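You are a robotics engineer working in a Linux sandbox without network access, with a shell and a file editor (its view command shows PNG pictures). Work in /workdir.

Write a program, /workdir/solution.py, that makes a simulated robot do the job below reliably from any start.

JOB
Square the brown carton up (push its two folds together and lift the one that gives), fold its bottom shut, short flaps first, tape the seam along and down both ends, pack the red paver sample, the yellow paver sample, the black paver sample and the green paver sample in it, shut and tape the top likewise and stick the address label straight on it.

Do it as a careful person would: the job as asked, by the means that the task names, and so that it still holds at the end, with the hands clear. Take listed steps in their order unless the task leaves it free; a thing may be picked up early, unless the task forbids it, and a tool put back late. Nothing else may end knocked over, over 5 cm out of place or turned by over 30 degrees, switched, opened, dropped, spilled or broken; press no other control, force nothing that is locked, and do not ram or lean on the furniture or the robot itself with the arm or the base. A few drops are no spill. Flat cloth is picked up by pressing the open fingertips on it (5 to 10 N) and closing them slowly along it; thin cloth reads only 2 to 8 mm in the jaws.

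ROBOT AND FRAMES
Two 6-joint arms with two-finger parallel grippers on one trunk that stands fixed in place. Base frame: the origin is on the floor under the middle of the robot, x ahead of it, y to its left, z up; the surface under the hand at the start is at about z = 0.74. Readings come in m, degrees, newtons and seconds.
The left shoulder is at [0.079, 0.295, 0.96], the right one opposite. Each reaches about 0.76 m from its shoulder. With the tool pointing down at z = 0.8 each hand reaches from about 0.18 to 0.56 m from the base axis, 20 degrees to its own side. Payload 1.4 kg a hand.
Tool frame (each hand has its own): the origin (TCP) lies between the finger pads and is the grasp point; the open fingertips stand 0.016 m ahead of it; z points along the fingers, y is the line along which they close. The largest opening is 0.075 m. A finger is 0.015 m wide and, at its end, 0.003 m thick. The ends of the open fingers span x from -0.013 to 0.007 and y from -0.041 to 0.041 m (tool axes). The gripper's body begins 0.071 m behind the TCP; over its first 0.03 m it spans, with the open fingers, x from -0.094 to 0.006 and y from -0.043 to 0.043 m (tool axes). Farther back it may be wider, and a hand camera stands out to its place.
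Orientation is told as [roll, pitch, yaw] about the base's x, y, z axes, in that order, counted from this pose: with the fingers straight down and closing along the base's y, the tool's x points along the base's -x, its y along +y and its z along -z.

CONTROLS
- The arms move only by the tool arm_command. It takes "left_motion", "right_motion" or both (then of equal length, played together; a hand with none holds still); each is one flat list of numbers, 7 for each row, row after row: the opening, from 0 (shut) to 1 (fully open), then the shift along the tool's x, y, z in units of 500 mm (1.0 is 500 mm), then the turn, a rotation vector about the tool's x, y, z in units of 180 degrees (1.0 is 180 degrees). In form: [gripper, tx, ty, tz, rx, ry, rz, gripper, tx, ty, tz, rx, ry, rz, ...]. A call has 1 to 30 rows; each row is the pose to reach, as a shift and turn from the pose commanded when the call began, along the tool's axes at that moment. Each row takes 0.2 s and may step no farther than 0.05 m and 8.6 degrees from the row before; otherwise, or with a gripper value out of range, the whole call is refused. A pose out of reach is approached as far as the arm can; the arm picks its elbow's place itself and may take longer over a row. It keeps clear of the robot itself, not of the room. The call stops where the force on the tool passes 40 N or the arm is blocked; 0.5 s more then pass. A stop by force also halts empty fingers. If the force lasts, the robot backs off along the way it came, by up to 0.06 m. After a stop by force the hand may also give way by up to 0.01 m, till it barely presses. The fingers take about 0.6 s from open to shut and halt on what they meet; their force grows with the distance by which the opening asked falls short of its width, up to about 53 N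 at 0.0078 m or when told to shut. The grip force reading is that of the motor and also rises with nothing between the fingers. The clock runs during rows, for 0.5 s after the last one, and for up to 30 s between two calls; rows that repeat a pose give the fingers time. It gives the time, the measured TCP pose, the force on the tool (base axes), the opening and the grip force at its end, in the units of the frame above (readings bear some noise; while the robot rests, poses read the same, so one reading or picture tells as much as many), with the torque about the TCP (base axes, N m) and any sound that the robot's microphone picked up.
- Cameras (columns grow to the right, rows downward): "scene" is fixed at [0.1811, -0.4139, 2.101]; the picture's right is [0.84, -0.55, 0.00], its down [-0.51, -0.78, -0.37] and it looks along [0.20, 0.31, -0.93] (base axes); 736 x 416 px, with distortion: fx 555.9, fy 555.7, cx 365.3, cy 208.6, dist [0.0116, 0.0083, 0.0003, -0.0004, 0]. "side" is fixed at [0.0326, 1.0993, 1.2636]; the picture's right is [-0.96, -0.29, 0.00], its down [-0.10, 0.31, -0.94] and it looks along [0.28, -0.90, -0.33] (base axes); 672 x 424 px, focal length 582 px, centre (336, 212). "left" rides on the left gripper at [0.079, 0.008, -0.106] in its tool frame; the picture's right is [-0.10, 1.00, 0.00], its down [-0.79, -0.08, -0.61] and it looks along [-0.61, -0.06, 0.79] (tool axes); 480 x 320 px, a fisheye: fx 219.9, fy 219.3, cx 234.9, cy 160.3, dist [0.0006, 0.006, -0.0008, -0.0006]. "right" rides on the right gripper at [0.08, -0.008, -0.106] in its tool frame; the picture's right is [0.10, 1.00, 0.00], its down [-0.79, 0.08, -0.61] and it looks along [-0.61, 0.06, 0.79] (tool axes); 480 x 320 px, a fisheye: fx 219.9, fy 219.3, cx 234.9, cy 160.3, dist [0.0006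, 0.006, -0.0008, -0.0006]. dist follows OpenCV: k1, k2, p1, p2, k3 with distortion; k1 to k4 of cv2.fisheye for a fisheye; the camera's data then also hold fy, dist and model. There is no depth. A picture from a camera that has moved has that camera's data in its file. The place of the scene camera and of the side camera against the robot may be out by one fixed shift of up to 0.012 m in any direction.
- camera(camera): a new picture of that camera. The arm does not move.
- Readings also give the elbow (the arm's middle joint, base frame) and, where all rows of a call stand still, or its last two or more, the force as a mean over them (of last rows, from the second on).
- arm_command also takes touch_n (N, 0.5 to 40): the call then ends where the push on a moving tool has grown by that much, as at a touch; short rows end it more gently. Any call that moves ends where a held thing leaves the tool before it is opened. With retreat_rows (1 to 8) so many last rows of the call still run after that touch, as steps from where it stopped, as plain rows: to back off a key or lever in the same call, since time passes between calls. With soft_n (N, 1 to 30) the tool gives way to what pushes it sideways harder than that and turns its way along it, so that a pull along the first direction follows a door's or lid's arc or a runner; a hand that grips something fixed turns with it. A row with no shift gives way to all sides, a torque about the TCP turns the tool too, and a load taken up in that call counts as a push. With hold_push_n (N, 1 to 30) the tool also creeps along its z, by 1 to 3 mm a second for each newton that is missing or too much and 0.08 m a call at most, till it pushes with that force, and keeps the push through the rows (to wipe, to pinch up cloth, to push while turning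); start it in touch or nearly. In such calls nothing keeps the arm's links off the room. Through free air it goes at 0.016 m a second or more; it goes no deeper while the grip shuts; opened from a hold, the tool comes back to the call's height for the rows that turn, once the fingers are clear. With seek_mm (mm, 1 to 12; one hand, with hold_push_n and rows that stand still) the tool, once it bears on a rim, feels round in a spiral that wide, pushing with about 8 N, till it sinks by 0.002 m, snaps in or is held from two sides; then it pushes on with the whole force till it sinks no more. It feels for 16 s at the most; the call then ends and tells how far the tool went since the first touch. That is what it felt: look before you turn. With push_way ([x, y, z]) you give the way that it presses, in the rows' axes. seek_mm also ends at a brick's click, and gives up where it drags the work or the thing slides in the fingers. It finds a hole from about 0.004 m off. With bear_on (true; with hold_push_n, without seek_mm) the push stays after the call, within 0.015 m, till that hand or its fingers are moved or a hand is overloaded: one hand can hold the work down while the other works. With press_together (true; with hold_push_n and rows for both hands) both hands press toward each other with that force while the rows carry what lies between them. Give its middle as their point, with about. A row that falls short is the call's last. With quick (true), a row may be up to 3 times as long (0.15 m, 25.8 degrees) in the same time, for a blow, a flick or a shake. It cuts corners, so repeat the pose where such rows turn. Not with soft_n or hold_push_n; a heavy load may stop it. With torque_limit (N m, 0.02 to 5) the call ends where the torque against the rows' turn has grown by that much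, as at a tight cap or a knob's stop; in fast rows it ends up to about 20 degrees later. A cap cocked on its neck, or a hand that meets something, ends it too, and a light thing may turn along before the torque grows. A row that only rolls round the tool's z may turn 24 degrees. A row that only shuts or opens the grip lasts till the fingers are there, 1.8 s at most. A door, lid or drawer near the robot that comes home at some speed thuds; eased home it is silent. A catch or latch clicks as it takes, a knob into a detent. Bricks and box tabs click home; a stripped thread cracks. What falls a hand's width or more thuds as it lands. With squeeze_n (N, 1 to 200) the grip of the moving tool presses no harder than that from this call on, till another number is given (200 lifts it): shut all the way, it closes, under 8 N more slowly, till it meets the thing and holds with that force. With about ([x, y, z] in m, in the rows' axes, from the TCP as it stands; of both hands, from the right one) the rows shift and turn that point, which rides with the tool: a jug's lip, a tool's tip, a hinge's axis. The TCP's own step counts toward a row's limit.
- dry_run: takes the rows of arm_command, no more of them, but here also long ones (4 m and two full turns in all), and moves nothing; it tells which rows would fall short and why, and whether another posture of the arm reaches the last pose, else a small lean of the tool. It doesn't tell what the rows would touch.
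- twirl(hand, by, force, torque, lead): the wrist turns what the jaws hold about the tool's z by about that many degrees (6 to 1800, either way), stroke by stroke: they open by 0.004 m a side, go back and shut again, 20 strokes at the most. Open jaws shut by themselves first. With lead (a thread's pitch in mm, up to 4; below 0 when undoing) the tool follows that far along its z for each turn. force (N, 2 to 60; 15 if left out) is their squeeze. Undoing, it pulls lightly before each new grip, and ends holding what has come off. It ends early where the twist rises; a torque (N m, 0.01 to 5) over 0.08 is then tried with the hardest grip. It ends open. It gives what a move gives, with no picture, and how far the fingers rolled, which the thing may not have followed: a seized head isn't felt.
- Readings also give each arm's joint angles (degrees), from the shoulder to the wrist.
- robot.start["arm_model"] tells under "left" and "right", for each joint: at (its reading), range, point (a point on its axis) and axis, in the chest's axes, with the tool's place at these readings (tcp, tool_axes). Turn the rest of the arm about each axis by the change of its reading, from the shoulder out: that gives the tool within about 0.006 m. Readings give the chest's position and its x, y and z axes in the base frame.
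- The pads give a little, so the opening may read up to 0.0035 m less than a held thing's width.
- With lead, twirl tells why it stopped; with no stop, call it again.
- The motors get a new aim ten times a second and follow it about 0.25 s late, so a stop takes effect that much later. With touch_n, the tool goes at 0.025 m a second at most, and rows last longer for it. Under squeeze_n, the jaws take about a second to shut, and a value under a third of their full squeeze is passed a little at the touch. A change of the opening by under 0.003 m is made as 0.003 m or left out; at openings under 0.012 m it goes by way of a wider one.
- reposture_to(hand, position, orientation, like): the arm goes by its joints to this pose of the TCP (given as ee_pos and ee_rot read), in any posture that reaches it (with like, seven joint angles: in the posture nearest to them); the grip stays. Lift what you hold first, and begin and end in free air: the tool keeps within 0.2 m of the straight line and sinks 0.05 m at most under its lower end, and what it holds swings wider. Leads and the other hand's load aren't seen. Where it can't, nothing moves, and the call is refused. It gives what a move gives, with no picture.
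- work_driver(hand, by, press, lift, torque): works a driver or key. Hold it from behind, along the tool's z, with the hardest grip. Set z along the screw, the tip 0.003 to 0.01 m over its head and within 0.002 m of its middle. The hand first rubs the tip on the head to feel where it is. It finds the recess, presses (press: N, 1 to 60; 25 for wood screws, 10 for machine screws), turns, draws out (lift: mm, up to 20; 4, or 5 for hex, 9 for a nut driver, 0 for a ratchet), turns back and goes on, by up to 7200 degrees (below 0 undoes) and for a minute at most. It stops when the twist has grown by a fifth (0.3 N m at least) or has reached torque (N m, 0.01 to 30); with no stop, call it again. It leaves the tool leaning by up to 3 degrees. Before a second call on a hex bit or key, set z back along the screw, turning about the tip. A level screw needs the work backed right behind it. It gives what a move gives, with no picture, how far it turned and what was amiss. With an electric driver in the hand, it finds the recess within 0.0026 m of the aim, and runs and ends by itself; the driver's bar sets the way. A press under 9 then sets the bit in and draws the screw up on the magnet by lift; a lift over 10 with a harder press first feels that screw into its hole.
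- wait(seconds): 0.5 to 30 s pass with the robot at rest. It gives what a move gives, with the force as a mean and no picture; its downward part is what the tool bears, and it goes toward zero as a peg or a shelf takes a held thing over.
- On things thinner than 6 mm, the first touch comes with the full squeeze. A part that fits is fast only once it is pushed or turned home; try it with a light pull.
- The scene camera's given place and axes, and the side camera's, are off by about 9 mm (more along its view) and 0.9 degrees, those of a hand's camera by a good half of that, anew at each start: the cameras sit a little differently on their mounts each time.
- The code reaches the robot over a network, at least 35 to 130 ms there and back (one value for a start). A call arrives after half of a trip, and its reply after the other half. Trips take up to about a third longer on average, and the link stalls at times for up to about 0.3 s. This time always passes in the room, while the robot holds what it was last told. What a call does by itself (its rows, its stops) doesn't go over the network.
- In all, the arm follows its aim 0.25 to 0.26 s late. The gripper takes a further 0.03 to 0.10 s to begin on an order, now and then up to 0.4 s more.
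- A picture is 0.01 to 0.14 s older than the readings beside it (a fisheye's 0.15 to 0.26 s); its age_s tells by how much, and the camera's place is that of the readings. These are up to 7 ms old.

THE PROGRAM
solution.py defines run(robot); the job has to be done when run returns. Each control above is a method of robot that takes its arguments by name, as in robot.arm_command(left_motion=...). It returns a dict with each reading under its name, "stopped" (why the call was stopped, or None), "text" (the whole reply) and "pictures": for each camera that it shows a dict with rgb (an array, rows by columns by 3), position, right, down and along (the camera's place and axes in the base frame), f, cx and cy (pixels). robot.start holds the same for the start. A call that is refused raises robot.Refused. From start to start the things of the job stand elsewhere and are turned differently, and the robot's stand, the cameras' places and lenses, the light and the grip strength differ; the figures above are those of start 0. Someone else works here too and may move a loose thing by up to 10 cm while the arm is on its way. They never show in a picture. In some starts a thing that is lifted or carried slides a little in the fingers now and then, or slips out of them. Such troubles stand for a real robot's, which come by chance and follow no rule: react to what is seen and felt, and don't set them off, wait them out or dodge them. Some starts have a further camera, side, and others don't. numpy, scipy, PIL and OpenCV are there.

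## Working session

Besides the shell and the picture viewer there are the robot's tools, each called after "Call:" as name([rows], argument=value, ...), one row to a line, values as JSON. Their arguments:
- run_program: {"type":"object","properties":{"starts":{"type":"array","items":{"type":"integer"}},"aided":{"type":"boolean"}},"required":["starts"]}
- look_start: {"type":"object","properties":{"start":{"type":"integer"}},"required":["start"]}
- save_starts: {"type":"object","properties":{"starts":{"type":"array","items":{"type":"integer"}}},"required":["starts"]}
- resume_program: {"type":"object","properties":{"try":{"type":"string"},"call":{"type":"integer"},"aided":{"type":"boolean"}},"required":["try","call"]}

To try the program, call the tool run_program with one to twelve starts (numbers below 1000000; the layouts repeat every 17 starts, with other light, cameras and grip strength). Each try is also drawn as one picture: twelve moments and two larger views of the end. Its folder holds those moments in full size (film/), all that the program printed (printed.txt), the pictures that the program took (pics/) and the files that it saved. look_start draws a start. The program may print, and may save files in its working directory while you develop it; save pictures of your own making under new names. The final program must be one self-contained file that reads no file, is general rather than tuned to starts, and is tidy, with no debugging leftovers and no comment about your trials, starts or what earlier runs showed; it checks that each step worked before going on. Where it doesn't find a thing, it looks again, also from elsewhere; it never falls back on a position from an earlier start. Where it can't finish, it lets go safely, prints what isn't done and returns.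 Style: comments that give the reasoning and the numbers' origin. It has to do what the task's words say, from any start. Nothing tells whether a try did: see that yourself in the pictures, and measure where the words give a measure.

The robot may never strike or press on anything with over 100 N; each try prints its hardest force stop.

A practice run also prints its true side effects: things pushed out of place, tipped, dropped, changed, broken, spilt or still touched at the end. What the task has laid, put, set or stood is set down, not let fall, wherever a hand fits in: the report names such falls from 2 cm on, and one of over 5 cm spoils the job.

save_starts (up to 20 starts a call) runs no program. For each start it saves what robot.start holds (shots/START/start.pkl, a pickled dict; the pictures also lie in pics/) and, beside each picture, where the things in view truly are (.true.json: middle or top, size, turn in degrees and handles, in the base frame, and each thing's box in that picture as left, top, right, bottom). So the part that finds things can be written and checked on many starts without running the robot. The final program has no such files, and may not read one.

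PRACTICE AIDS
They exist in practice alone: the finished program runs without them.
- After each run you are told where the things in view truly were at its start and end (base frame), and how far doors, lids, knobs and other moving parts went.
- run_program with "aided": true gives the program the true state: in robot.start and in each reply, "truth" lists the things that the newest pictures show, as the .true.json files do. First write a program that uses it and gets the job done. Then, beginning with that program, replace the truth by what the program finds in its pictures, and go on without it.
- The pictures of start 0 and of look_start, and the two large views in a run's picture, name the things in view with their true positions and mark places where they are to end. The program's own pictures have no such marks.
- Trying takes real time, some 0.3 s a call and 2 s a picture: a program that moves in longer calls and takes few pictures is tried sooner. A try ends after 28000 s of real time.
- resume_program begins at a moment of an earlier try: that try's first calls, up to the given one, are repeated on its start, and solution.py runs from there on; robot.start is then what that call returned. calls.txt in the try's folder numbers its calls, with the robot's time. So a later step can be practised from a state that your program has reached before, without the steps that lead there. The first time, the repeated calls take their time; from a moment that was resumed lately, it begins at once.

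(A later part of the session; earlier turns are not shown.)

Call:
run_program(starts=[163,164,165,166,167,168,169,170,171,173])

```text
start 163: the program ran to its end; ended at 416 s after 173 calls; force stops 0; side effects: none; picture: runs/097_start163/film.png
truly, at the start (base frame, m): brown carton middle [0.345, -0.13, 0.742], turned -76.0 degrees; paver sample middle [0.298, 0.094, 0.757], turned -58.0 degrees; brown carton inside top [0.304, -0.14, 0.818], turned -76.0 degrees; paver sample middle [0.438, 0.194, 0.757], turned -41.0 degrees; paver sample middle [0.427, 0.085, 0.757], turned 20.0 degrees; paver sample middle [0.404, 0.294, 0.757], turned 11.0 degrees; address label middle [0.533, 0.087, 0.815], turned -87.0 degrees; brown carton left wall middle [0.337, -0.096, 0.748], turned to 2.0 degrees (shut 90.0, open 0.0); brown carton left bottom flap middle [0.256, -0.115, 0.748], turned to 0.0 degrees (shut 90.0, open 0.0); brown carton front bottom flap middle [0.261, -0.15, 0.742], turned to 0.0 degrees (shut 90.0, open 0.0); brown carton left top flap middle [0.417, -0.076, 0.748], turned to 0.0 degrees (shut 90.0, open 0.0); brown carton front top flap middle [0.429, -0.109, 0.742], turned to 0.0 degrees (shut 90.0, open 0.0); brown carton back wall middle [0.38, -0.275, 0.751], turned to 178.0 degrees (shut 90.0, open 0.0); brown carton back bottom flap middle [0.296, -0.296, 0.751], turned to 0.0 degrees (shut 90.0, open 0.0); brown carton back top flap middle [0.464, -0.255, 0.751], turned to 0.0 degrees (shut 90.0, open 0.0); brown carton right wall middle [0.389, -0.31, 0.744], turned to 2.0 degrees (shut 90.0, open 0.0)
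truly, at the end (base frame, m): brown carton middle [0.424, -0.179, 0.742], turned -101.0 degrees; paver sample middle [0.298, 0.094, 0.757], turned -58.0 degrees; brown carton inside top [0.382, -0.17, 0.818], turned -101.0 degrees; paver sample middle [0.438, 0.194, 0.757], turned -41.0 degrees; paver sample middle [0.343, 0.22, 0.757], turned 55.0 degrees; paver sample middle [0.404, 0.294, 0.757], turned 11.0 degrees; address label middle [0.524, 0.119, 0.815], turned -105.0 degrees; label feeder middle [0.549, 0.113, 0.777], turned -105.0 degrees; brown carton left wall middle [0.432, -0.136, 0.778], turned to 26.1 degrees (shut 90.0, open 0.0); brown carton left bottom flap middle [0.351, -0.12, 0.778], turned to 0.4 degrees (shut 90.0, open 0.0); brown carton left top flap middle [0.513, -0.152, 0.778], turned to 0.2 degrees (shut 90.0, open 0.0); brown carton front bottom flap middle [0.339, -0.161, 0.742], turned to 0.2 degrees (shut 90.0, open 0.0); brown carton front top flap middle [0.508, -0.196, 0.742], turned to 0.1 degrees (shut 90.0, open 0.0); cement brick middle [0.73, 0.27, 0.775], turned -95.0 degrees; red tape gun middle [0.41, -0.659, 0.769], turned 24.0 degrees; brown carton right bottom flap middle [0.308, -0.337, 0.775], turned to -0.1 degrees (shut 90.0, open 0.0)
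truly, parts that move: brown carton left wall turns from 90 (shut) to 0 (open) degrees: 2 at the start, 2 to 81.3 on the way, 26.1 at the end; brown carton left bottom flap turns from 90 (shut) to 0 (open) degrees: 0 at the start, 0 to 0.4 on the way, 0.4 at the end; brown carton front bottom flap turns from 90 (shut) to 0 (open) degrees: 0 at the start, 0 to 0.2 on the way, 0.2 at the end; brown carton left top flap turns from 90 (shut) to 0 (open) degrees: 0 at the start, 0 to 0.2 on the way, 0.2 at the end; brown carton front top flap turns from 90 (shut) to 0 (open) degrees: 0 at the start, 0 to 0.1 on the way, 0.1 at the end; brown carton back wall turns from 90 (shut) to 0 (open) degrees: 178 at the start, 98.7 to 178 on the way, 153.9 at the end; brown carton back bottom flap turns from 90 (shut) to 0 (open) degrees: 0 at the start, 0 to 0.3 on the way, 0.3 at the end; brown carton back top flap turns from 90 (shut) to 0 (open) degrees: 0 at the start, 0 to 0.4 on the way, 0.4 at the end
Done: look the table over.
Done: make room.
Stopped: the carton does not stay open. Not done: square the carton up, stand it bottom up, fold the bottom shut, tape the bottom, turn the carton upright, pack the red paver, pack the yellow paver, pack the black paver, pack the green paver, fold the top shut, tape the top, stick the label on, put the tape gun back.

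start 164: the program ran to its end; ended at 967 s after 466 calls; force stops 0; side effects: none; picture: runs/097_start164/film.png
truly, at the start (base frame, m): brown carton middle [0.489, -0.1, 0.742], turned -66.0 degrees; paver sample middle [0.386, 0.129, 0.757], turned 28.0 degrees; brown carton inside top [0.45, -0.117, 0.818], turned -66.0 degrees; paver sample middle [0.51, 0.339, 0.757], turned 62.0 degrees; paver sample middle [0.461, 0.241, 0.757], turned 148.0 degrees; paver sample middle [0.346, 0.229, 0.757], turned -84.0 degrees; address label middle [0.598, 0.168, 0.815], turned -88.0 degrees; brown carton left bottom flap middle [0.399, -0.101, 0.748], turned to 0.0 degrees (shut 90.0, open 0.0); brown carton front bottom flap middle [0.41, -0.134, 0.742], turned to 0.0 degrees (shut 90.0, open 0.0); brown carton left wall middle [0.475, -0.067, 0.748], turned to 2.0 degrees (shut 90.0, open 0.0); label feeder middle [0.624, 0.169, 0.777], turned -88.0 degrees; brown carton left top flap middle [0.55, -0.034, 0.748], turned to 0.0 degrees (shut 90.0, open 0.0); brown carton front top flap middle [0.568, -0.065, 0.742], turned to 0.0 degrees (shut 90.0, open 0.0); brown carton back bottom flap middle [0.47, -0.272, 0.751], turned to 0.0 degrees (shut 90.0, open 0.0); brown carton back wall middle [0.549, -0.237, 0.751], turned to 178.0 degrees (shut 90.0, open 0.0); brown carton right bottom flap middle [0.488, -0.302, 0.744], turned to -0.0 degrees (shut 90.0, open 0.0)
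truly, at the end (base frame, m): brown carton middle [0.471, -0.072, 0.79], turned -56.0 degrees; paver sample middle [0.479, -0.146, 0.765], turned 35.0 degrees; brown carton inside top [0.407, -0.114, 0.748], turned -56.0 degrees; paver sample middle [0.408, -0.19, 0.765], turned 33.0 degrees; paver sample middle [0.474, -0.139, 0.8], turned 34.0 degrees; paver sample middle [0.41, -0.189, 0.8], turned -144.0 degrees; address label middle [0.433, -0.098, 0.84], turned -146.0 degrees; red tape gun middle [0.474, -0.525, 0.769], turned 24.0 degrees
truly, parts that move: brown carton left bottom flap turns from 90 (shut) to 0 (open) degrees: 0 at the start, 0 to 109.8 on the way, 89.7 at the end; brown carton front bottom flap turns from 90 (shut) to 0 (open) degrees: 0 at the start, -0.3 to 90.3 on the way, 90 at the end; brown carton left wall turns from 90 (shut) to 0 (open) degrees: 2 at the start, 2 to 135 on the way, 87.4 at the end; brown carton left top flap turns from 90 (shut) to 0 (open) degrees: 0 at the start, 0 to 106.6 on the way, 89.9 at the end; brown carton front top flap turns from 90 (shut) to 0 (open) degrees: 0 at the start, -3.5 to 90.3 on the way, 90.3 at the end; brown carton back bottom flap turns from 90 (shut) to 0 (open) degrees: 0 at the start, -21.7 to 90.3 on the way, 90 at the end; brown carton back wall turns from 90 (shut) to 0 (open) degrees: 178 at the start, 45 to 178 on the way, 92.6 at the end; brown carton right bottom flap turns from 90 (shut) to 0 (open) degrees: -0 at the start, -0 to 115.4 on the way, 89.7 at the end
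Done: look the table over.
Done: make room.
Done: square the carton up.
Done: stand it bottom up.
Done: fold the bottom shut.
Done: tape the bottom.
Done: turn the carton upright.
Done: pack the red paver.
Done: pack the yellow paver.
Done: pack the black paver.
Done: pack the green paver.
Done: fold the top shut.
Done: tape the top.
Done: stick the label on.
Done: put the tape gun back.

start 165: the program ran to its end; ended at 586 s after 292 calls; force stops 0; side effects: none; picture: runs/097_start165/film.png
truly, at the start (base frame, m): paver sample middle [0.38, 0.082, 0.757], turned 131.0 degrees; brown carton inside top [0.468, -0.075, 0.818], turned -90.0 degrees; paver sample middle [0.362, 0.248, 0.757], turned 7.0 degrees; paver sample middle [0.477, 0.109, 0.757], turned 24.0 degrees; paver sample middle [0.483, 0.239, 0.757], turned 40.0 degrees; address label middle [0.63, 0.17, 0.815], turned -90.0 degrees; brown carton front bottom flap middle [0.424, -0.075, 0.742], turned to 0.0 degrees (shut 90.0, open 0.0); brown carton left bottom flap middle [0.428, -0.04, 0.748], turned to 0.0 degrees (shut 90.0, open 0.0); brown carton back bottom flap middle [0.424, -0.225, 0.751], turned to 0.0 degrees (shut 90.0, open 0.0); brown carton left wall middle [0.51, -0.04, 0.748], turned to 2.0 degrees (shut 90.0, open 0.0); brown carton right bottom flap middle [0.428, -0.26, 0.744], turned to -0.0 degrees (shut 90.0, open 0.0); brown carton back wall middle [0.51, -0.225, 0.751], turned to 178.0 degrees (shut 90.0, open 0.0); brown carton right wall middle [0.51, -0.26, 0.744], turned to 2.0 degrees (shut 90.0, open 0.0); brown carton left top flap middle [0.592, -0.04, 0.748], turned to 0.0 degrees (shut 90.0, open 0.0); brown carton front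 top flap middle [0.596, -0.075, 0.742], turned to 0.0 degrees (shut 90.0, open 0.0); brown carton back top flap middle [0.596, -0.225, 0.751], turned to 0.0 degrees (shut 90.0, open 0.0)
truly, at the end (base frame, m): brown carton middle [0.485, -0.082, 0.79], turned -54.0 degrees; paver sample middle [0.546, 0.313, 0.757], turned 57.0 degrees; brown carton inside top [0.423, -0.127, 0.748], turned -54.0 degrees; paver sample middle [0.362, 0.248, 0.757], turned 7.0 degrees; paver sample middle [0.4, 0.147, 0.757], turned 89.0 degrees; paver sample middle [0.483, 0.239, 0.757], turned 40.0 degrees; address label middle [0.63, 0.17, 0.815], turned -90.0 degrees; red tape gun middle [0.401, -0.529, 0.769], turned 38.0 degrees
truly, parts that move: brown carton front bottom flap turns from 90 (shut) to 0 (open) degrees: 0 at the start, -1.1 to 90.3 on the way, 90.2 at the end; brown carton left bottom flap turns from 90 (shut) to 0 (open) degrees: 0 at the start, -0.8 to 127.8 on the way, 89.9 at the end; brown carton back bottom flap turns from 90 (shut) to 0 (open) degrees: 0 at the start, -21.4 to 90 on the way, 90 at the end; brown carton left wall turns from 90 (shut) to 0 (open) degrees: 2 at the start, 2 to 135 on the way, 87.5 at the end; brown carton right bottom flap turns from 90 (shut) to 0 (open) degrees: -0 at the start, -0 to 118.9 on the way, 89.9 at the end; brown carton back wall turns from 90 (shut) to 0 (open) degrees: 178 at the start, 45 to 178 on the way, 92.5 at the end; brown carton right wall turns from 90 (shut) to 0 (open) degrees: 2 at the start, 2 to 135 on the way, 87.5 at the end; brown carton left top flap turns from 90 (shut) to 0 (open) degrees: 0 at the start, 0 to 1.3 on the way, 0.8 at the end
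Done: look the table over.
Done: make room.
Done: square the carton up.
Done: stand it bottom up.
Done: fold the bottom shut.
Done: tape the bottom.
Done: turn the carton upright.
Stopped: the left hand cannot reach its place. Not done: pack the red paver, pack the yellow paver, pack the black paver, pack the green paver, fold the top shut, tape the top, stick the label on, put the tape gun back.

start 166: the program ran to its end; ended at 1005 s after 520 calls; force stops 0; side effects: none; picture: runs/097_start166/film.png
truly, at the start (base frame, m): brown carton middle [0.4, -0.084, 0.742], turned -106.0 degrees; paver sample middle [0.291, 0.103, 0.757], turned -2.0 degrees; brown carton inside top [0.36, -0.072, 0.818], turned -106.0 degrees; paver sample middle [0.284, 0.258, 0.757], turned 114.0 degrees; paver sample middle [0.39, 0.111, 0.757], turned 134.0 degrees; paver sample middle [0.392, 0.269, 0.757], turned 55.0 degrees; address label middle [0.599, 0.132, 0.815], turned -91.0 degrees; brown carton left bottom flap middle [0.331, -0.027, 0.748], turned to 0.0 degrees (shut 90.0, open 0.0); brown carton front bottom flap middle [0.317, -0.059, 0.742], turned to 0.0 degrees (shut 90.0, open 0.0); brown carton back bottom flap middle [0.275, -0.203, 0.751], turned to 0.0 degrees (shut 90.0, open 0.0); brown carton left wall middle [0.41, -0.05, 0.748], turned to 2.0 degrees (shut 90.0, open 0.0); brown carton right bottom flap middle [0.269, -0.238, 0.744], turned to -0.0 degrees (shut 90.0, open 0.0); brown carton back wall middle [0.358, -0.228, 0.751], turned to 178.0 degrees (shut 90.0, open 0.0); brown carton right wall middle [0.347, -0.262, 0.744], turned to 2.0 degrees (shut 90.0, open 0.0); brown carton left top flap middle [0.489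, -0.074, 0.748], turned to 0.0 degrees (shut 90.0, open 0.0); brown carton front top flap middle [0.483, -0.108, 0.742], turned to 0.0 degrees (shut 90.0, open 0.0)
truly, at the end (base frame, m): brown carton middle [0.468, -0.073, 0.79], turned -56.0 degrees; paver sample middle [0.475, -0.148, 0.765], turned 33.0 degrees; brown carton inside top [0.404, -0.116, 0.748], turned -56.0 degrees; paver sample middle [0.408, -0.194, 0.765], turned 38.0 degrees; paver sample middle [0.475, -0.143, 0.8], turned 33.0 degrees; paver sample middle [0.404, -0.192, 0.8], turned 34.0 degrees; address label middle [0.435, -0.103, 0.84], turned -146.0 degrees
truly, parts that move: brown carton left bottom flap turns from 90 (shut) to 0 (open) degrees: 0 at the start, 0 to 121.7 on the way, 89.7 at the end; brown carton front bottom flap turns from 90 (shut) to 0 (open) degrees: 0 at the start, -1 to 90.3 on the way, 90 at the end; brown carton back bottom flap turns from 90 (shut) to 0 (open) degrees: 0 at the start, -21.4 to 90.3 on the way, 90 at the end; brown carton left wall turns from 90 (shut) to 0 (open) degrees: 2 at the start, 2 to 135 on the way, 87.4 at the end; brown carton right bottom flap turns from 90 (shut) to 0 (open) degrees: -0 at the start, -0.1 to 116 on the way, 89.7 at the end; brown carton back wall turns from 90 (shut) to 0 (open) degrees: 178 at the start, 45 to 178 on the way, 92.6 at the end; brown carton right wall turns from 90 (shut) to 0 (open) degrees: 2 at the start, 2 to 135 on the way, 87.4 at the end; brown carton left top flap turns from 90 (shut) to 0 (open) degrees: 0 at the start, 0 to 109.4 on the way, 90 at the end
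Done: look the table over.
Done: make room.
Done: square the carton up.
Done: stand it bottom up.
Done: fold the bottom shut.
Done: tape the bottom.
Done: turn the carton upright.
Done: pack the red paver.
Done: pack the yellow paver.
Done: pack the black paver.
Done: pack the green paver.
Done: fold the top shut.
Done: tape the top.
Done: stick the label on.
Done: put the tape gun back.

start 167: the program ran to its end; ended at 1049 s after 521 calls; force stops 0; side effects: none; picture: runs/097_start167/film.png
truly, at the start (base frame, m): brown carton middle [0.51, -0.175, 0.742], turned -90.0 degrees; paver sample middle [0.406, 0.196, 0.757], turned -22.0 degrees; brown carton inside top [0.468, -0.175, 0.818], turned -90.0 degrees; paver sample middle [0.446, 0.024, 0.757], turned 109.0 degrees; paver sample middle [0.675, -0.062, 0.757], turned 4.0 degrees; paver sample middle [0.542, 0.191, 0.757], turned 59.0 degrees; address label middle [0.63, 0.07, 0.815], turned -90.0 degrees; brown carton left bottom flap middle [0.428, -0.14, 0.748], turned to 0.0 degrees (shut 90.0, open 0.0); brown carton front bottom flap middle [0.424, -0.175, 0.742], turned to 0.0 degrees (shut 90.0, open 0.0); brown carton left wall middle [0.51, -0.14, 0.748], turned to 2.0 degrees (shut 90.0, open 0.0); brown carton back bottom flap middle [0.424, -0.325, 0.751], turned to 0.0 degrees (shut 90.0, open 0.0); brown carton right bottom flap middle [0.428, -0.36, 0.744], turned to -0.0 degrees (shut 90.0, open 0.0); brown carton back wall middle [0.51, -0.325, 0.751], turned to 178.0 degrees (shut 90.0, open 0.0); brown carton left top flap middle [0.592, -0.14, 0.748], turned to 0.0 degrees (shut 90.0, open 0.0); brown carton front top flap middle [0.596, -0.175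, 0.742], turned to 0.0 degrees (shut 90.0, open 0.0); brown carton right wall middle [0.51, -0.36, 0.744], turned to 2.0 degrees (shut 90.0, open 0.0)
truly, at the end (base frame, m): brown carton middle [0.486, -0.066, 0.79], turned -58.0 degrees; paver sample middle [0.488, -0.136, 0.765], turned -145.0 degrees; brown carton inside top [0.42, -0.106, 0.748], turned -58.0 degrees; paver sample middle [0.419, -0.182, 0.765], turned 31.0 degrees; paver sample middle [0.487, -0.136, 0.8], turned 32.0 degrees; paver sample middle [0.417, -0.181, 0.8], turned 32.0 degrees; address label middle [0.453, -0.097, 0.84], turned -147.0 degrees
truly, parts that move: brown carton left bottom flap turns from 90 (shut) to 0 (open) degrees: 0 at the start, -1.2 to 117.9 on the way, 89.7 at the end; brown carton front bottom flap turns from 90 (shut) to 0 (open) degrees: 0 at the start, -0.5 to 90.3 on the way, 90 at the end; brown carton left wall turns from 90 (shut) to 0 (open) degrees: 2 at the start, 2 to 135 on the way, 87.8 at the end; brown carton back bottom flap turns from 90 (shut) to 0 (open) degrees: 0 at the start, -22.1 to 90.3 on the way, 90 at the end; brown carton right bottom flap turns from 90 (shut) to 0 (open) degrees: -0 at the start, -0.1 to 122.1 on the way, 89.7 at the end; brown carton back wall turns from 90 (shut) to 0 (open) degrees: 178 at the start, 45 to 178 on the way, 92.2 at the end; brown carton left top flap turns from 90 (shut) to 0 (open) degrees: 0 at the start, 0 to 108.1 on the way, 90 at the end; brown carton front top flap turns from 90 (shut) to 0 (open) degrees: 0 at the start, -3 to 90.3 on the way, 90.3 at the end
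Done: look the table over.
Done: make room.
Done: square the carton up.
Done: stand it bottom up.
Done: fold the bottom shut.
Done: tape the bottom.
Done: turn the carton upright.
Done: pack the red paver.
Done: pack the yellow paver.
Done: pack the black paver.
Done: pack the green paver.
Done: fold the top shut.
Done: tape the top.
Done: stick the label on.
Done: put the tape gun back.

start 168: the program ran to its end; ended at 1128 s after 578 calls; force stops 0; side effects: none; picture: runs/097_start168/film.png
truly, at the start (base frame, m): brown carton middle [0.391, -0.217, 0.742], turned -10.0 degrees; paver sample middle [0.422, 0.191, 0.757], turned 123.0 degrees; brown carton inside top [0.383, -0.259, 0.818], turned -10.0 degrees; paver sample middle [0.325, 0.116, 0.757], turned -87.0 degrees; paver sample middle [0.427, 0.004, 0.757], turned 9.0 degrees; paver sample middle [0.327, 0.028, 0.757], turned 153.0 degrees; address label middle [0.555, 0.025, 0.815], turned -66.0 degrees; brown carton left top flap middle [0.371, -0.13, 0.748], turned to 0.0 degrees (shut 90.0, open 0.0); brown carton left wall middle [0.356, -0.211, 0.748], turned to 2.0 degrees (shut 90.0, open 0.0); brown carton front top flap middle [0.406, -0.132, 0.742], turned to 0.0 degrees (shut 90.0, open 0.0); brown carton left bottom flap middle [0.342, -0.292, 0.748], turned to 0.0 degrees (shut 90.0, open 0.0); brown carton front bottom flap middle [0.376, -0.302, 0.742], turned to 0.0 degrees (shut 90.0, open 0.0); brown carton back top flap middle [0.554, -0.159, 0.751], turned to 0.0 degrees (shut 90.0, open 0.0); brown carton back wall middle [0.538, -0.244, 0.751], turned to 178.0 degrees (shut 90.0, open 0.0); brown carton back bottom flap middle [0.523, -0.329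, 0.751], turned to 0.0 degrees (shut 90.0, open 0.0); label feeder middle [0.578, 0.036, 0.777], turned -66.0 degrees
truly, at the end (base frame, m): brown carton middle [0.474, -0.076, 0.79], turned -60.0 degrees; paver sample middle [0.476, -0.149, 0.765], turned 32.0 degrees; brown carton inside top [0.407, -0.114, 0.748], turned -60.0 degrees; paver sample middle [0.41, -0.194, 0.765], turned -146.0 degrees; paver sample middle [0.478, -0.152, 0.8], turned 34.0 degrees; paver sample middle [0.405, -0.192, 0.8], turned -156.0 degrees; address label middle [0.436, -0.107, 0.84], turned -151.0 degrees; red tape gun middle [0.432, -0.574, 0.769], turned 25.0 degrees
truly, parts that move: brown carton left top flap turns from 90 (shut) to 0 (open) degrees: 0 at the start, 0 to 110.6 on the way, 89.9 at the end; brown carton left wall turns from 90 (shut) to 0 (open) degrees: 2 at the start, 2 to 135 on the way, 87.4 at the end; brown carton front top flap turns from 90 (shut) to 0 (open) degrees: 0 at the start, -3.2 to 90.3 on the way, 90.3 at the end; brown carton left bottom flap turns from 90 (shut) to 0 (open) degrees: 0 at the start, -1.2 to 126.7 on the way, 89.7 at the end; brown carton front bottom flap turns from 90 (shut) to 0 (open) degrees: 0 at the start, -1.1 to 90.3 on the way, 90 at the end; brown carton back top flap turns from 90 (shut) to 0 (open) degrees: 0 at the start, -2.4 to 90.3 on the way, 90 at the end; brown carton back wall turns from 90 (shut) to 0 (open) degrees: 178 at the start, 45 to 178 on the way, 92.6 at the end; brown carton back bottom flap turns from 90 (shut) to 0 (open) degrees: 0 at the start, -21.9 to 90.3 on the way, 90 at the end
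Done: look the table over.
Done: make room.
Done: square the carton up.
Done: stand it bottom up.
Done: fold the bottom shut.
Done: tape the bottom.
Done: turn the carton upright.
Done: pack the red paver.
Done: pack the yellow paver.
Done: pack the black paver.
Done: pack the green paver.
Done: fold the top shut.
Done: tape the top.
Done: stick the label on.
Done: put the tape gun back.

start 169: the program ran to its end; ended at 747 s after 373 calls; force stops 0; side effects: none; picture: runs/097_start169/film.png
truly, at the start (base frame, m): paver sample middle [0.301, -0.005, 0.757], turned -38.0 degrees; brown carton inside top [0.452, -0.169, 0.818], turned -121.0 degrees; paver sample middle [0.319, 0.214, 0.757], turned 101.0 degrees; paver sample middle [0.422, 0.014, 0.757], turned 20.0 degrees; paver sample middle [0.412, 0.211, 0.757], turned 171.0 degrees; address label middle [0.563, 0.048, 0.815], turned -116.0 degrees; brown carton front bottom flap middle [0.414, -0.146, 0.742], turned to 0.0 degrees (shut 90.0, open 0.0); brown carton left bottom flap middle [0.435, -0.118, 0.748], turned to 0.0 degrees (shut 90.0, open 0.0); brown carton back bottom flap middle [0.337, -0.275, 0.751], turned to 0.0 degrees (shut 90.0, open 0.0); brown carton left wall middle [0.506, -0.16, 0.748], turned to 2.0 degrees (shut 90.0, open 0.0); brown carton right bottom flap middle [0.322, -0.307, 0.744], turned to -0.0 degrees (shut 90.0, open 0.0); brown carton back wall middle [0.411, -0.319, 0.751], turned to 178.0 degrees (shut 90.0, open 0.0); brown carton right wall middle [0.393, -0.349, 0.744], turned to 2.0 degrees (shut 90.0, open 0.0); label feeder middle [0.587, 0.036, 0.777], turned -116.0 degrees; brown carton left top flap middle [0.577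, -0.202, 0.748], turned to 0.0 degrees (shut 90.0, open 0.0); brown carton front top flap middle [0.562, -0.235, 0.742], turned to 0.0 degrees (shut 90.0, open 0.0)
truly, at the end (base frame, m): brown carton middle [0.478, -0.082, 0.79], turned -48.0 degrees; paver sample middle [0.495, -0.155, 0.765], turned 45.0 degrees; brown carton inside top [0.421, -0.134, 0.748], turned -48.0 degrees; paver sample middle [0.432, -0.193, 0.765], turned 39.0 degrees; paver sample middle [0.52, 0.239, 0.757], turned 58.0 degrees; paver sample middle [0.412, 0.211, 0.757], turned 171.0 degrees; address label middle [0.563, 0.048, 0.815], turned -116.0 degrees; red tape gun middle [0.286, -0.66, 0.769], turned 24.0 degrees
truly, parts that move: brown carton front bottom flap turns from 90 (shut) to 0 (open) degrees: 0 at the start, -0.9 to 90.3 on the way, 90.1 at the end; brown carton left bottom flap turns from 90 (shut) to 0 (open) degrees: 0 at the start, -0.4 to 129.2 on the way, 89.8 at the end; brown carton back bottom flap turns from 90 (shut) to 0 (open) degrees: 0 at the start, -21.3 to 90.3 on the way, 90.1 at the end; brown carton left wall turns from 90 (shut) to 0 (open) degrees: 2 at the start, 2 to 135 on the way, 88.1 at the end; brown carton right bottom flap turns from 90 (shut) to 0 (open) degrees: -0 at the start, -0 to 113.5 on the way, 89.8 at the end; brown carton back wall turns from 90 (shut) to 0 (open) degrees: 178 at the start, 45 to 178 on the way, 91.9 at the end; brown carton right wall turns from 90 (shut) to 0 (open) degrees: 2 at the start, 2 to 135 on the way, 88.1 at the end; brown carton left top flap turns from 90 (shut) to 0 (open) degrees: 0 at the start, 0 to 4.4 on the way, 0.1 at the end
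Done: look the table over.
Done: make room.
Done: square the carton up.
Done: stand it bottom up.
Done: fold the bottom shut.
Done: tape the bottom.
Done: turn the carton upright.
Done: pack the red paver.
Done: pack the yellow paver.
Stopped: the left hand cannot reach its place. Not done: pack the black paver, pack the green paver, fold the top shut, tape the top, stick the label on, put the tape gun back.

start 170: the program ran to its end; ended at 1095 s after 540 calls; force stops 0; side effects: none; picture: runs/097_start170/film.png
truly, at the start (base frame, m): brown carton middle [0.521, -0.101, 0.742], turned -109.0 degrees; paver sample middle [0.324, 0.241, 0.757], turned -135.0 degrees; brown carton inside top [0.481, -0.087, 0.818], turned -109.0 degrees; paver sample middle [0.338, -0.013, 0.757], turned 6.0 degrees; paver sample middle [0.487, 0.12, 0.757], turned -85.0 degrees; paver sample middle [0.443, 0.233, 0.757], turned 75.0 degrees; address label middle [0.58, 0.12, 0.815], turned -90.0 degrees; brown carton back bottom flap middle [0.392, -0.215, 0.751], turned to 0.0 degrees (shut 90.0, open 0.0); brown carton front bottom flap middle [0.439, -0.073, 0.742], turned to 0.0 degrees (shut 90.0, open 0.0); brown carton left bottom flap middle [0.454, -0.041, 0.748], turned to 0.0 degrees (shut 90.0, open 0.0); brown carton right bottom flap middle [0.384, -0.25, 0.744], turned to -0.0 degrees (shut 90.0, open 0.0); brown carton back wall middle [0.473, -0.243, 0.751], turned to 178.0 degrees (shut 90.0, open 0.0); brown carton left wall middle [0.532, -0.068, 0.748], turned to 2.0 degrees (shut 90.0, open 0.0); brown carton back top flap middle [0.555, -0.27, 0.751], turned to 0.0 degrees (shut 90.0, open 0.0); brown carton front top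 flap middle [0.603, -0.128, 0.742], turned to 0.0 degrees (shut 90.0, open 0.0); brown carton left top flap middle [0.611, -0.094, 0.748], turned to 0.0 degrees (shut 90.0, open 0.0)
truly, at the end (base frame, m): brown carton middle [0.476, -0.07, 0.79], turned -57.0 degrees; paver sample middle [0.482, -0.145, 0.765], turned -144.0 degrees; brown carton inside top [0.411, -0.112, 0.748], turned -57.0 degrees; paver sample middle [0.41, -0.182, 0.765], turned 32.0 degrees; paver sample middle [0.485, -0.149, 0.8], turned -147.0 degrees; paver sample middle [0.411, -0.186, 0.8], turned 36.0 degrees; address label middle [0.437, -0.098, 0.84], turned -147.0 degrees; red tape gun middle [0.481, -0.535, 0.769], turned 9.0 degrees
truly, parts that move: brown carton back bottom flap turns from 90 (shut) to 0 (open) degrees: 0 at the start, -21.5 to 90.3 on the way, 90 at the end; brown carton front bottom flap turns from 90 (shut) to 0 (open) degrees: 0 at the start, -0.8 to 90.3 on the way, 90 at the end; brown carton left bottom flap turns from 90 (shut) to 0 (open) degrees: 0 at the start, 0 to 127.7 on the way, 89.7 at the end; brown carton right bottom flap turns from 90 (shut) to 0 (open) degrees: -0 at the start, -0 to 117.4 on the way, 89.7 at the end; brown carton back wall turns from 90 (shut) to 0 (open) degrees: 178 at the start, 45 to 178 on the way, 92.6 at the end; brown carton left wall turns from 90 (shut) to 0 (open) degrees: 2 at the start, 2 to 135 on the way, 87.4 at the end; brown carton back top flap turns from 90 (shut) to 0 (open) degrees: 0 at the start, -1.5 to 90.3 on the way, 90.1 at the end; brown carton front top flap turns from 90 (shut) to 0 (open) degrees: 0 at the start, -5 to 90.3 on the way, 90.3 at the end
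Done: look the table over.
Done: make room.
Done: square the carton up.
Done: stand it bottom up.
Done: fold the bottom shut.
Done: tape the bottom.
Done: turn the carton upright.
Done: pack the red paver.
Done: pack the yellow paver.
Done: pack the black paver.
Done: pack the green paver.
Done: fold the top shut.
Done: tape the top.
Done: stick the label on.
Done: put the tape gun back.

start 171: the program ran to its end; ended at 1037 s after 513 calls; force stops 0; side effects: none; picture: runs/097_start171/film.png
truly, at the start (base frame, m): brown carton middle [0.46, -0.175, 0.742], turned -90.0 degrees; paver sample middle [0.415, 0.079, 0.757], turned 72.0 degrees; brown carton inside top [0.418, -0.175, 0.818], turned -90.0 degrees; paver sample middle [0.339, 0.185, 0.757], turned -156.0 degrees; paver sample middle [0.434, 0.185, 0.757], turned 142.0 degrees; paver sample middle [0.539, 0.182, 0.757], turned -102.0 degrees; address label middle [0.58, 0.07, 0.815], turned -90.0 degrees; brown carton left bottom flap middle [0.378, -0.14, 0.748], turned to 0.0 degrees (shut 90.0, open 0.0); brown carton front bottom flap middle [0.374, -0.175, 0.742], turned to 0.0 degrees (shut 90.0, open 0.0); brown carton left wall middle [0.46, -0.14, 0.748], turned to 2.0 degrees (shut 90.0, open 0.0); brown carton back bottom flap middle [0.374, -0.325, 0.751], turned to 0.0 degrees (shut 90.0, open 0.0); brown carton left top flap middle [0.542, -0.14, 0.748], turned to 0.0 degrees (shut 90.0, open 0.0); brown carton front top flap middle [0.546, -0.175, 0.742], turned to 0.0 degrees (shut 90.0, open 0.0); brown carton back wall middle [0.46, -0.325, 0.751], turned to 178.0 degrees (shut 90.0, open 0.0); brown carton right bottom flap middle [0.378, -0.36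, 0.744], turned to -0.0 degrees (shut 90.0, open 0.0); label feeder middle [0.606, 0.07, 0.777], turned -90.0 degrees
truly, at the end (base frame, m): brown carton middle [0.473, -0.068, 0.79], turned -56.0 degrees; paver sample middle [0.48, -0.141, 0.765], turned 35.0 degrees; brown carton inside top [0.409, -0.111, 0.748], turned -56.0 degrees; paver sample middle [0.413, -0.188, 0.765], turned -145.0 degrees; paver sample middle [0.481, -0.142, 0.8], turned 36.0 degrees; paver sample middle [0.414, -0.188, 0.8], turned -148.0 degrees; address label middle [0.439, -0.099, 0.84], turned -146.0 degrees; red tape gun middle [0.481, -0.568, 0.769], turned -3.0 degrees
truly, parts that move: brown carton left bottom flap turns from 90 (shut) to 0 (open) degrees: 0 at the start, -0.1 to 128.3 on the way, 89.7 at the end; brown carton front bottom flap turns from 90 (shut) to 0 (open) degrees: 0 at the start, -1.5 to 90.4 on the way, 90 at the end; brown carton left wall turns from 90 (shut) to 0 (open) degrees: 2 at the start, 2 to 135 on the way, 87.8 at the end; brown carton back bottom flap turns from 90 (shut) to 0 (open) degrees: 0 at the start, -21.1 to 90.3 on the way, 90 at the end; brown carton left top flap turns from 90 (shut) to 0 (open) degrees: 0 at the start, 0 to 115.6 on the way, 90 at the end; brown carton front top flap turns from 90 (shut) to 0 (open) degrees: 0 at the start, -3.7 to 90.3 on the way, 90.3 at the end; brown carton back wall turns from 90 (shut) to 0 (open) degrees: 178 at the start, 45 to 178 on the way, 92.2 at the end; brown carton right bottom flap turns from 90 (shut) to 0 (open) degrees: -0 at the start, -0 to 112.8 on the way, 89.7 at the end
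Done: look the table over.
Done: make room.
Done: square the carton up.
Done: stand it bottom up.
Done: fold the bottom shut.
Done: tape the bottom.
Done: turn the carton upright.
Done: pack the red paver.
Done: pack the yellow paver.
Done: pack the black paver.
Done: pack the green paver.
Done: fold the top shut.
Done: tape the top.
Done: stick the label on.
Done: put the tape gun back.

start 173: the program ran to its end; ended at 708 s after 362 calls; force stops 0; side effects: none; picture: runs/097_start173/film.png
truly, at the start (base frame, m): brown carton middle [0.377, -0.113, 0.742], turned -6.0 degrees; paver sample middle [0.397, 0.194, 0.757], turned -162.0 degrees; brown carton inside top [0.373, -0.155, 0.818], turned -6.0 degrees; paver sample middle [0.285, 0.099, 0.757], turned -66.0 degrees; paver sample middle [0.301, 0.272, 0.757], turned 157.0 degrees; paver sample middle [0.383, 0.074, 0.757], turned 174.0 degrees; address label middle [0.532, 0.138, 0.815], turned -114.0 degrees; brown carton left top flap middle [0.351, -0.027, 0.748], turned to 0.0 degrees (shut 90.0, open 0.0); brown carton left wall middle [0.342, -0.109, 0.748], turned to 2.0 degrees (shut 90.0, open 0.0); brown carton front top flap middle [0.386, -0.027, 0.742], turned to 0.0 degrees (shut 90.0, open 0.0); brown carton left bottom flap middle [0.334, -0.191, 0.748], turned to 0.0 degrees (shut 90.0, open 0.0); brown carton front bottom flap middle [0.369, -0.199, 0.742], turned to 0.0 degrees (shut 90.0, open 0.0); label feeder middle [0.556, 0.127, 0.777], turned -114.0 degrees; brown carton back top flap middle [0.535, -0.042, 0.751], turned to 0.0 degrees (shut 90.0, open 0.0); brown carton back wall middle [0.527, -0.128, 0.751], turned to 178.0 degrees (shut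 90.0, open 0.0); brown carton back bottom flap middle [0.518, -0.214, 0.751], turned to 0.0 degrees (shut 90.0, open 0.0)
truly, at the end (base frame, m): brown carton middle [0.475, -0.073, 0.79], turned -53.0 degrees; paver sample middle [0.488, -0.146, 0.765], turned -142.0 degrees; brown carton inside top [0.414, -0.118, 0.748], turned -53.0 degrees; paver sample middle [0.419, -0.195, 0.765], turned -144.0 degrees; paver sample middle [0.301, 0.272, 0.757], turned 157.0 degrees; paver sample middle [0.442, 0.297, 0.757], turned -125.0 degrees; address label middle [0.532, 0.138, 0.815], turned -114.0 degrees; red tape gun middle [0.252, -0.626, 0.769], turned 39.0 degrees
truly, parts that move: brown carton left top flap turns from 90 (shut) to 0 (open) degrees: 0 at the start, 0 to 4.3 on the way, 0.9 at the end; brown carton left wall turns from 90 (shut) to 0 (open) degrees: 2 at the start, 2 to 135 on the way, 87.4 at the end; brown carton front top flap turns from 90 (shut) to 0 (open) degrees: 0 at the start, -3.2 to 4.6 on the way, 1.3 at the end; brown carton left bottom flap turns from 90 (shut) to 0 (open) degrees: 0 at the start, -0.9 to 123.1 on the way, 89.9 at the end; brown carton front bottom flap turns from 90 (shut) to 0 (open) degrees: 0 at the start, -0.7 to 90.3 on the way, 90.2 at the end; brown carton back top flap turns from 90 (shut) to 0 (open) degrees: 0 at the start, -1.9 to 0.6 on the way, -0.8 at the end; brown carton back wall turns from 90 (shut) to 0 (open) degrees: 178 at the start, 45 to 178 on the way, 92.6 at the end; brown carton back bottom flap turns from 90 (shut) to 0 (open) degrees: 0 at the start, -22.4 to 90.3 on the way, 90.2 at the end
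Done: look the table over.
Done: make room.
Done: square the carton up.
Done: stand it bottom up.
Done: fold the bottom shut.
Done: tape the bottom.
Done: turn the carton upright.
Done: pack the red paver.
Done: pack the yellow paver.
Stopped: cannot get hold of the black. Not done: pack the black paver, pack the green paver, fold the top shut, tape the top, stick the label on, put the tape gun back.
```

```bash
cd /workdir; ls runs | tail -15; for s in 163 165 169 173; do echo == $s; cat runs/097_start$s/printed.txt; tail -12 runs/097_start$s/calls.txt | cut -c1-200; done
```

```text
094_start161
094_start162
095_start156
095_start159
096_start159
097_start163
097_start164
097_start165
097_start166
097_start167
097_start168
097_start169
097_start170
097_start171
097_start173
== 163
Done: look the table over.
Done: make room.
Stopped: the carton does not stay open. Not done: square the carton up, stand it bottom up, fold the bottom shut, tape the bottom, turn the carton upright, pack the red paver, pack the yellow paver, pack the black paver, pack the green paver, fold the top shut, tape the top, stick the label on, put the tape gun back.
162 396.0 s arm_command
163 399.4 s arm_command
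164 403.7 s arm_command
165 407.1 s arm_command
166 407.2 s camera
167 407.3 s camera
168 409.1 s arm_command
169 410.5 s arm_command
170 411.7 s arm_command
171 412.9 s arm_command
172 414.6 s arm_command
173 416.0 s arm_command
== 165
Done: look the table over.
Done: make room.
Done: square the carton up.
Done: stand it bottom up.
Done: fold the bottom shut.
Done: tape the bottom.
Done: turn the carton upright.
Stopped: the left hand cannot reach its place. Not done: pack the red paver, pack the yellow paver, pack the black paver, pack the green paver, fold the top shut, tape the top, stick the label on, put the tape gun back.
281 569.5 s arm_command
282 571.3 s arm_command
283 571.5 s camera
284 571.7 s camera
285 573.0 s arm_command
286 574.2 s arm_command
287 575.9 s arm_command
288 580.6 s arm_command
289 581.8 s arm_command
290 583.2 s arm_command
291 584.9 s arm_command
292 586.3 s arm_command
== 169
Done: look the table over.
Done: make room.
Done: square the carton up.
Done: stand it bottom up.
Done: fold the bottom shut.
Done: tape the bottom.
Done: turn the carton upright.
Done: pack the red paver.
Done: pack the yellow paver.
Stopped: the left hand cannot reach its place. Not done: pack the black paver, pack the green paver, fold the top shut, tape the top, stick the label on, put the tape gun back.
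362 730.1 s arm_command
363 732.0 s arm_command
364 732.1 s camera
365 732.2 s camera
366 733.9 s arm_command
367 735.1 s arm_command
368 736.7 s arm_command
369 741.1 s arm_command
370 742.3 s arm_command
371 743.8 s arm_command
372 745.4 s arm_command
373 746.9 s arm_command
== 173
Done: look the table over.
Done: make room.
Done: square the carton up.
Done: stand it bottom up.
Done: fold the bottom shut.
Done: tape the bottom.
Done: turn the carton upright.
Done: pack the red paver.
Done: pack the yellow paver.
Stopped: cannot get hold of the black. Not done: pack the black paver, pack the green paver, fold the top shut, tape the top, stick the label on, put the tape gun back.
351 690.4 s camera
352 694.2 s arm_command
353 694.3 s camera
354 694.4 s camera
355 696.1 s arm_command
356 697.3 s arm_command
357 698.9 s arm_command
358 702.0 s arm_command
359 703.2 s arm_command
360 704.6 s arm_command
361 706.2 s arm_command
362 707.6 s arm_command
```

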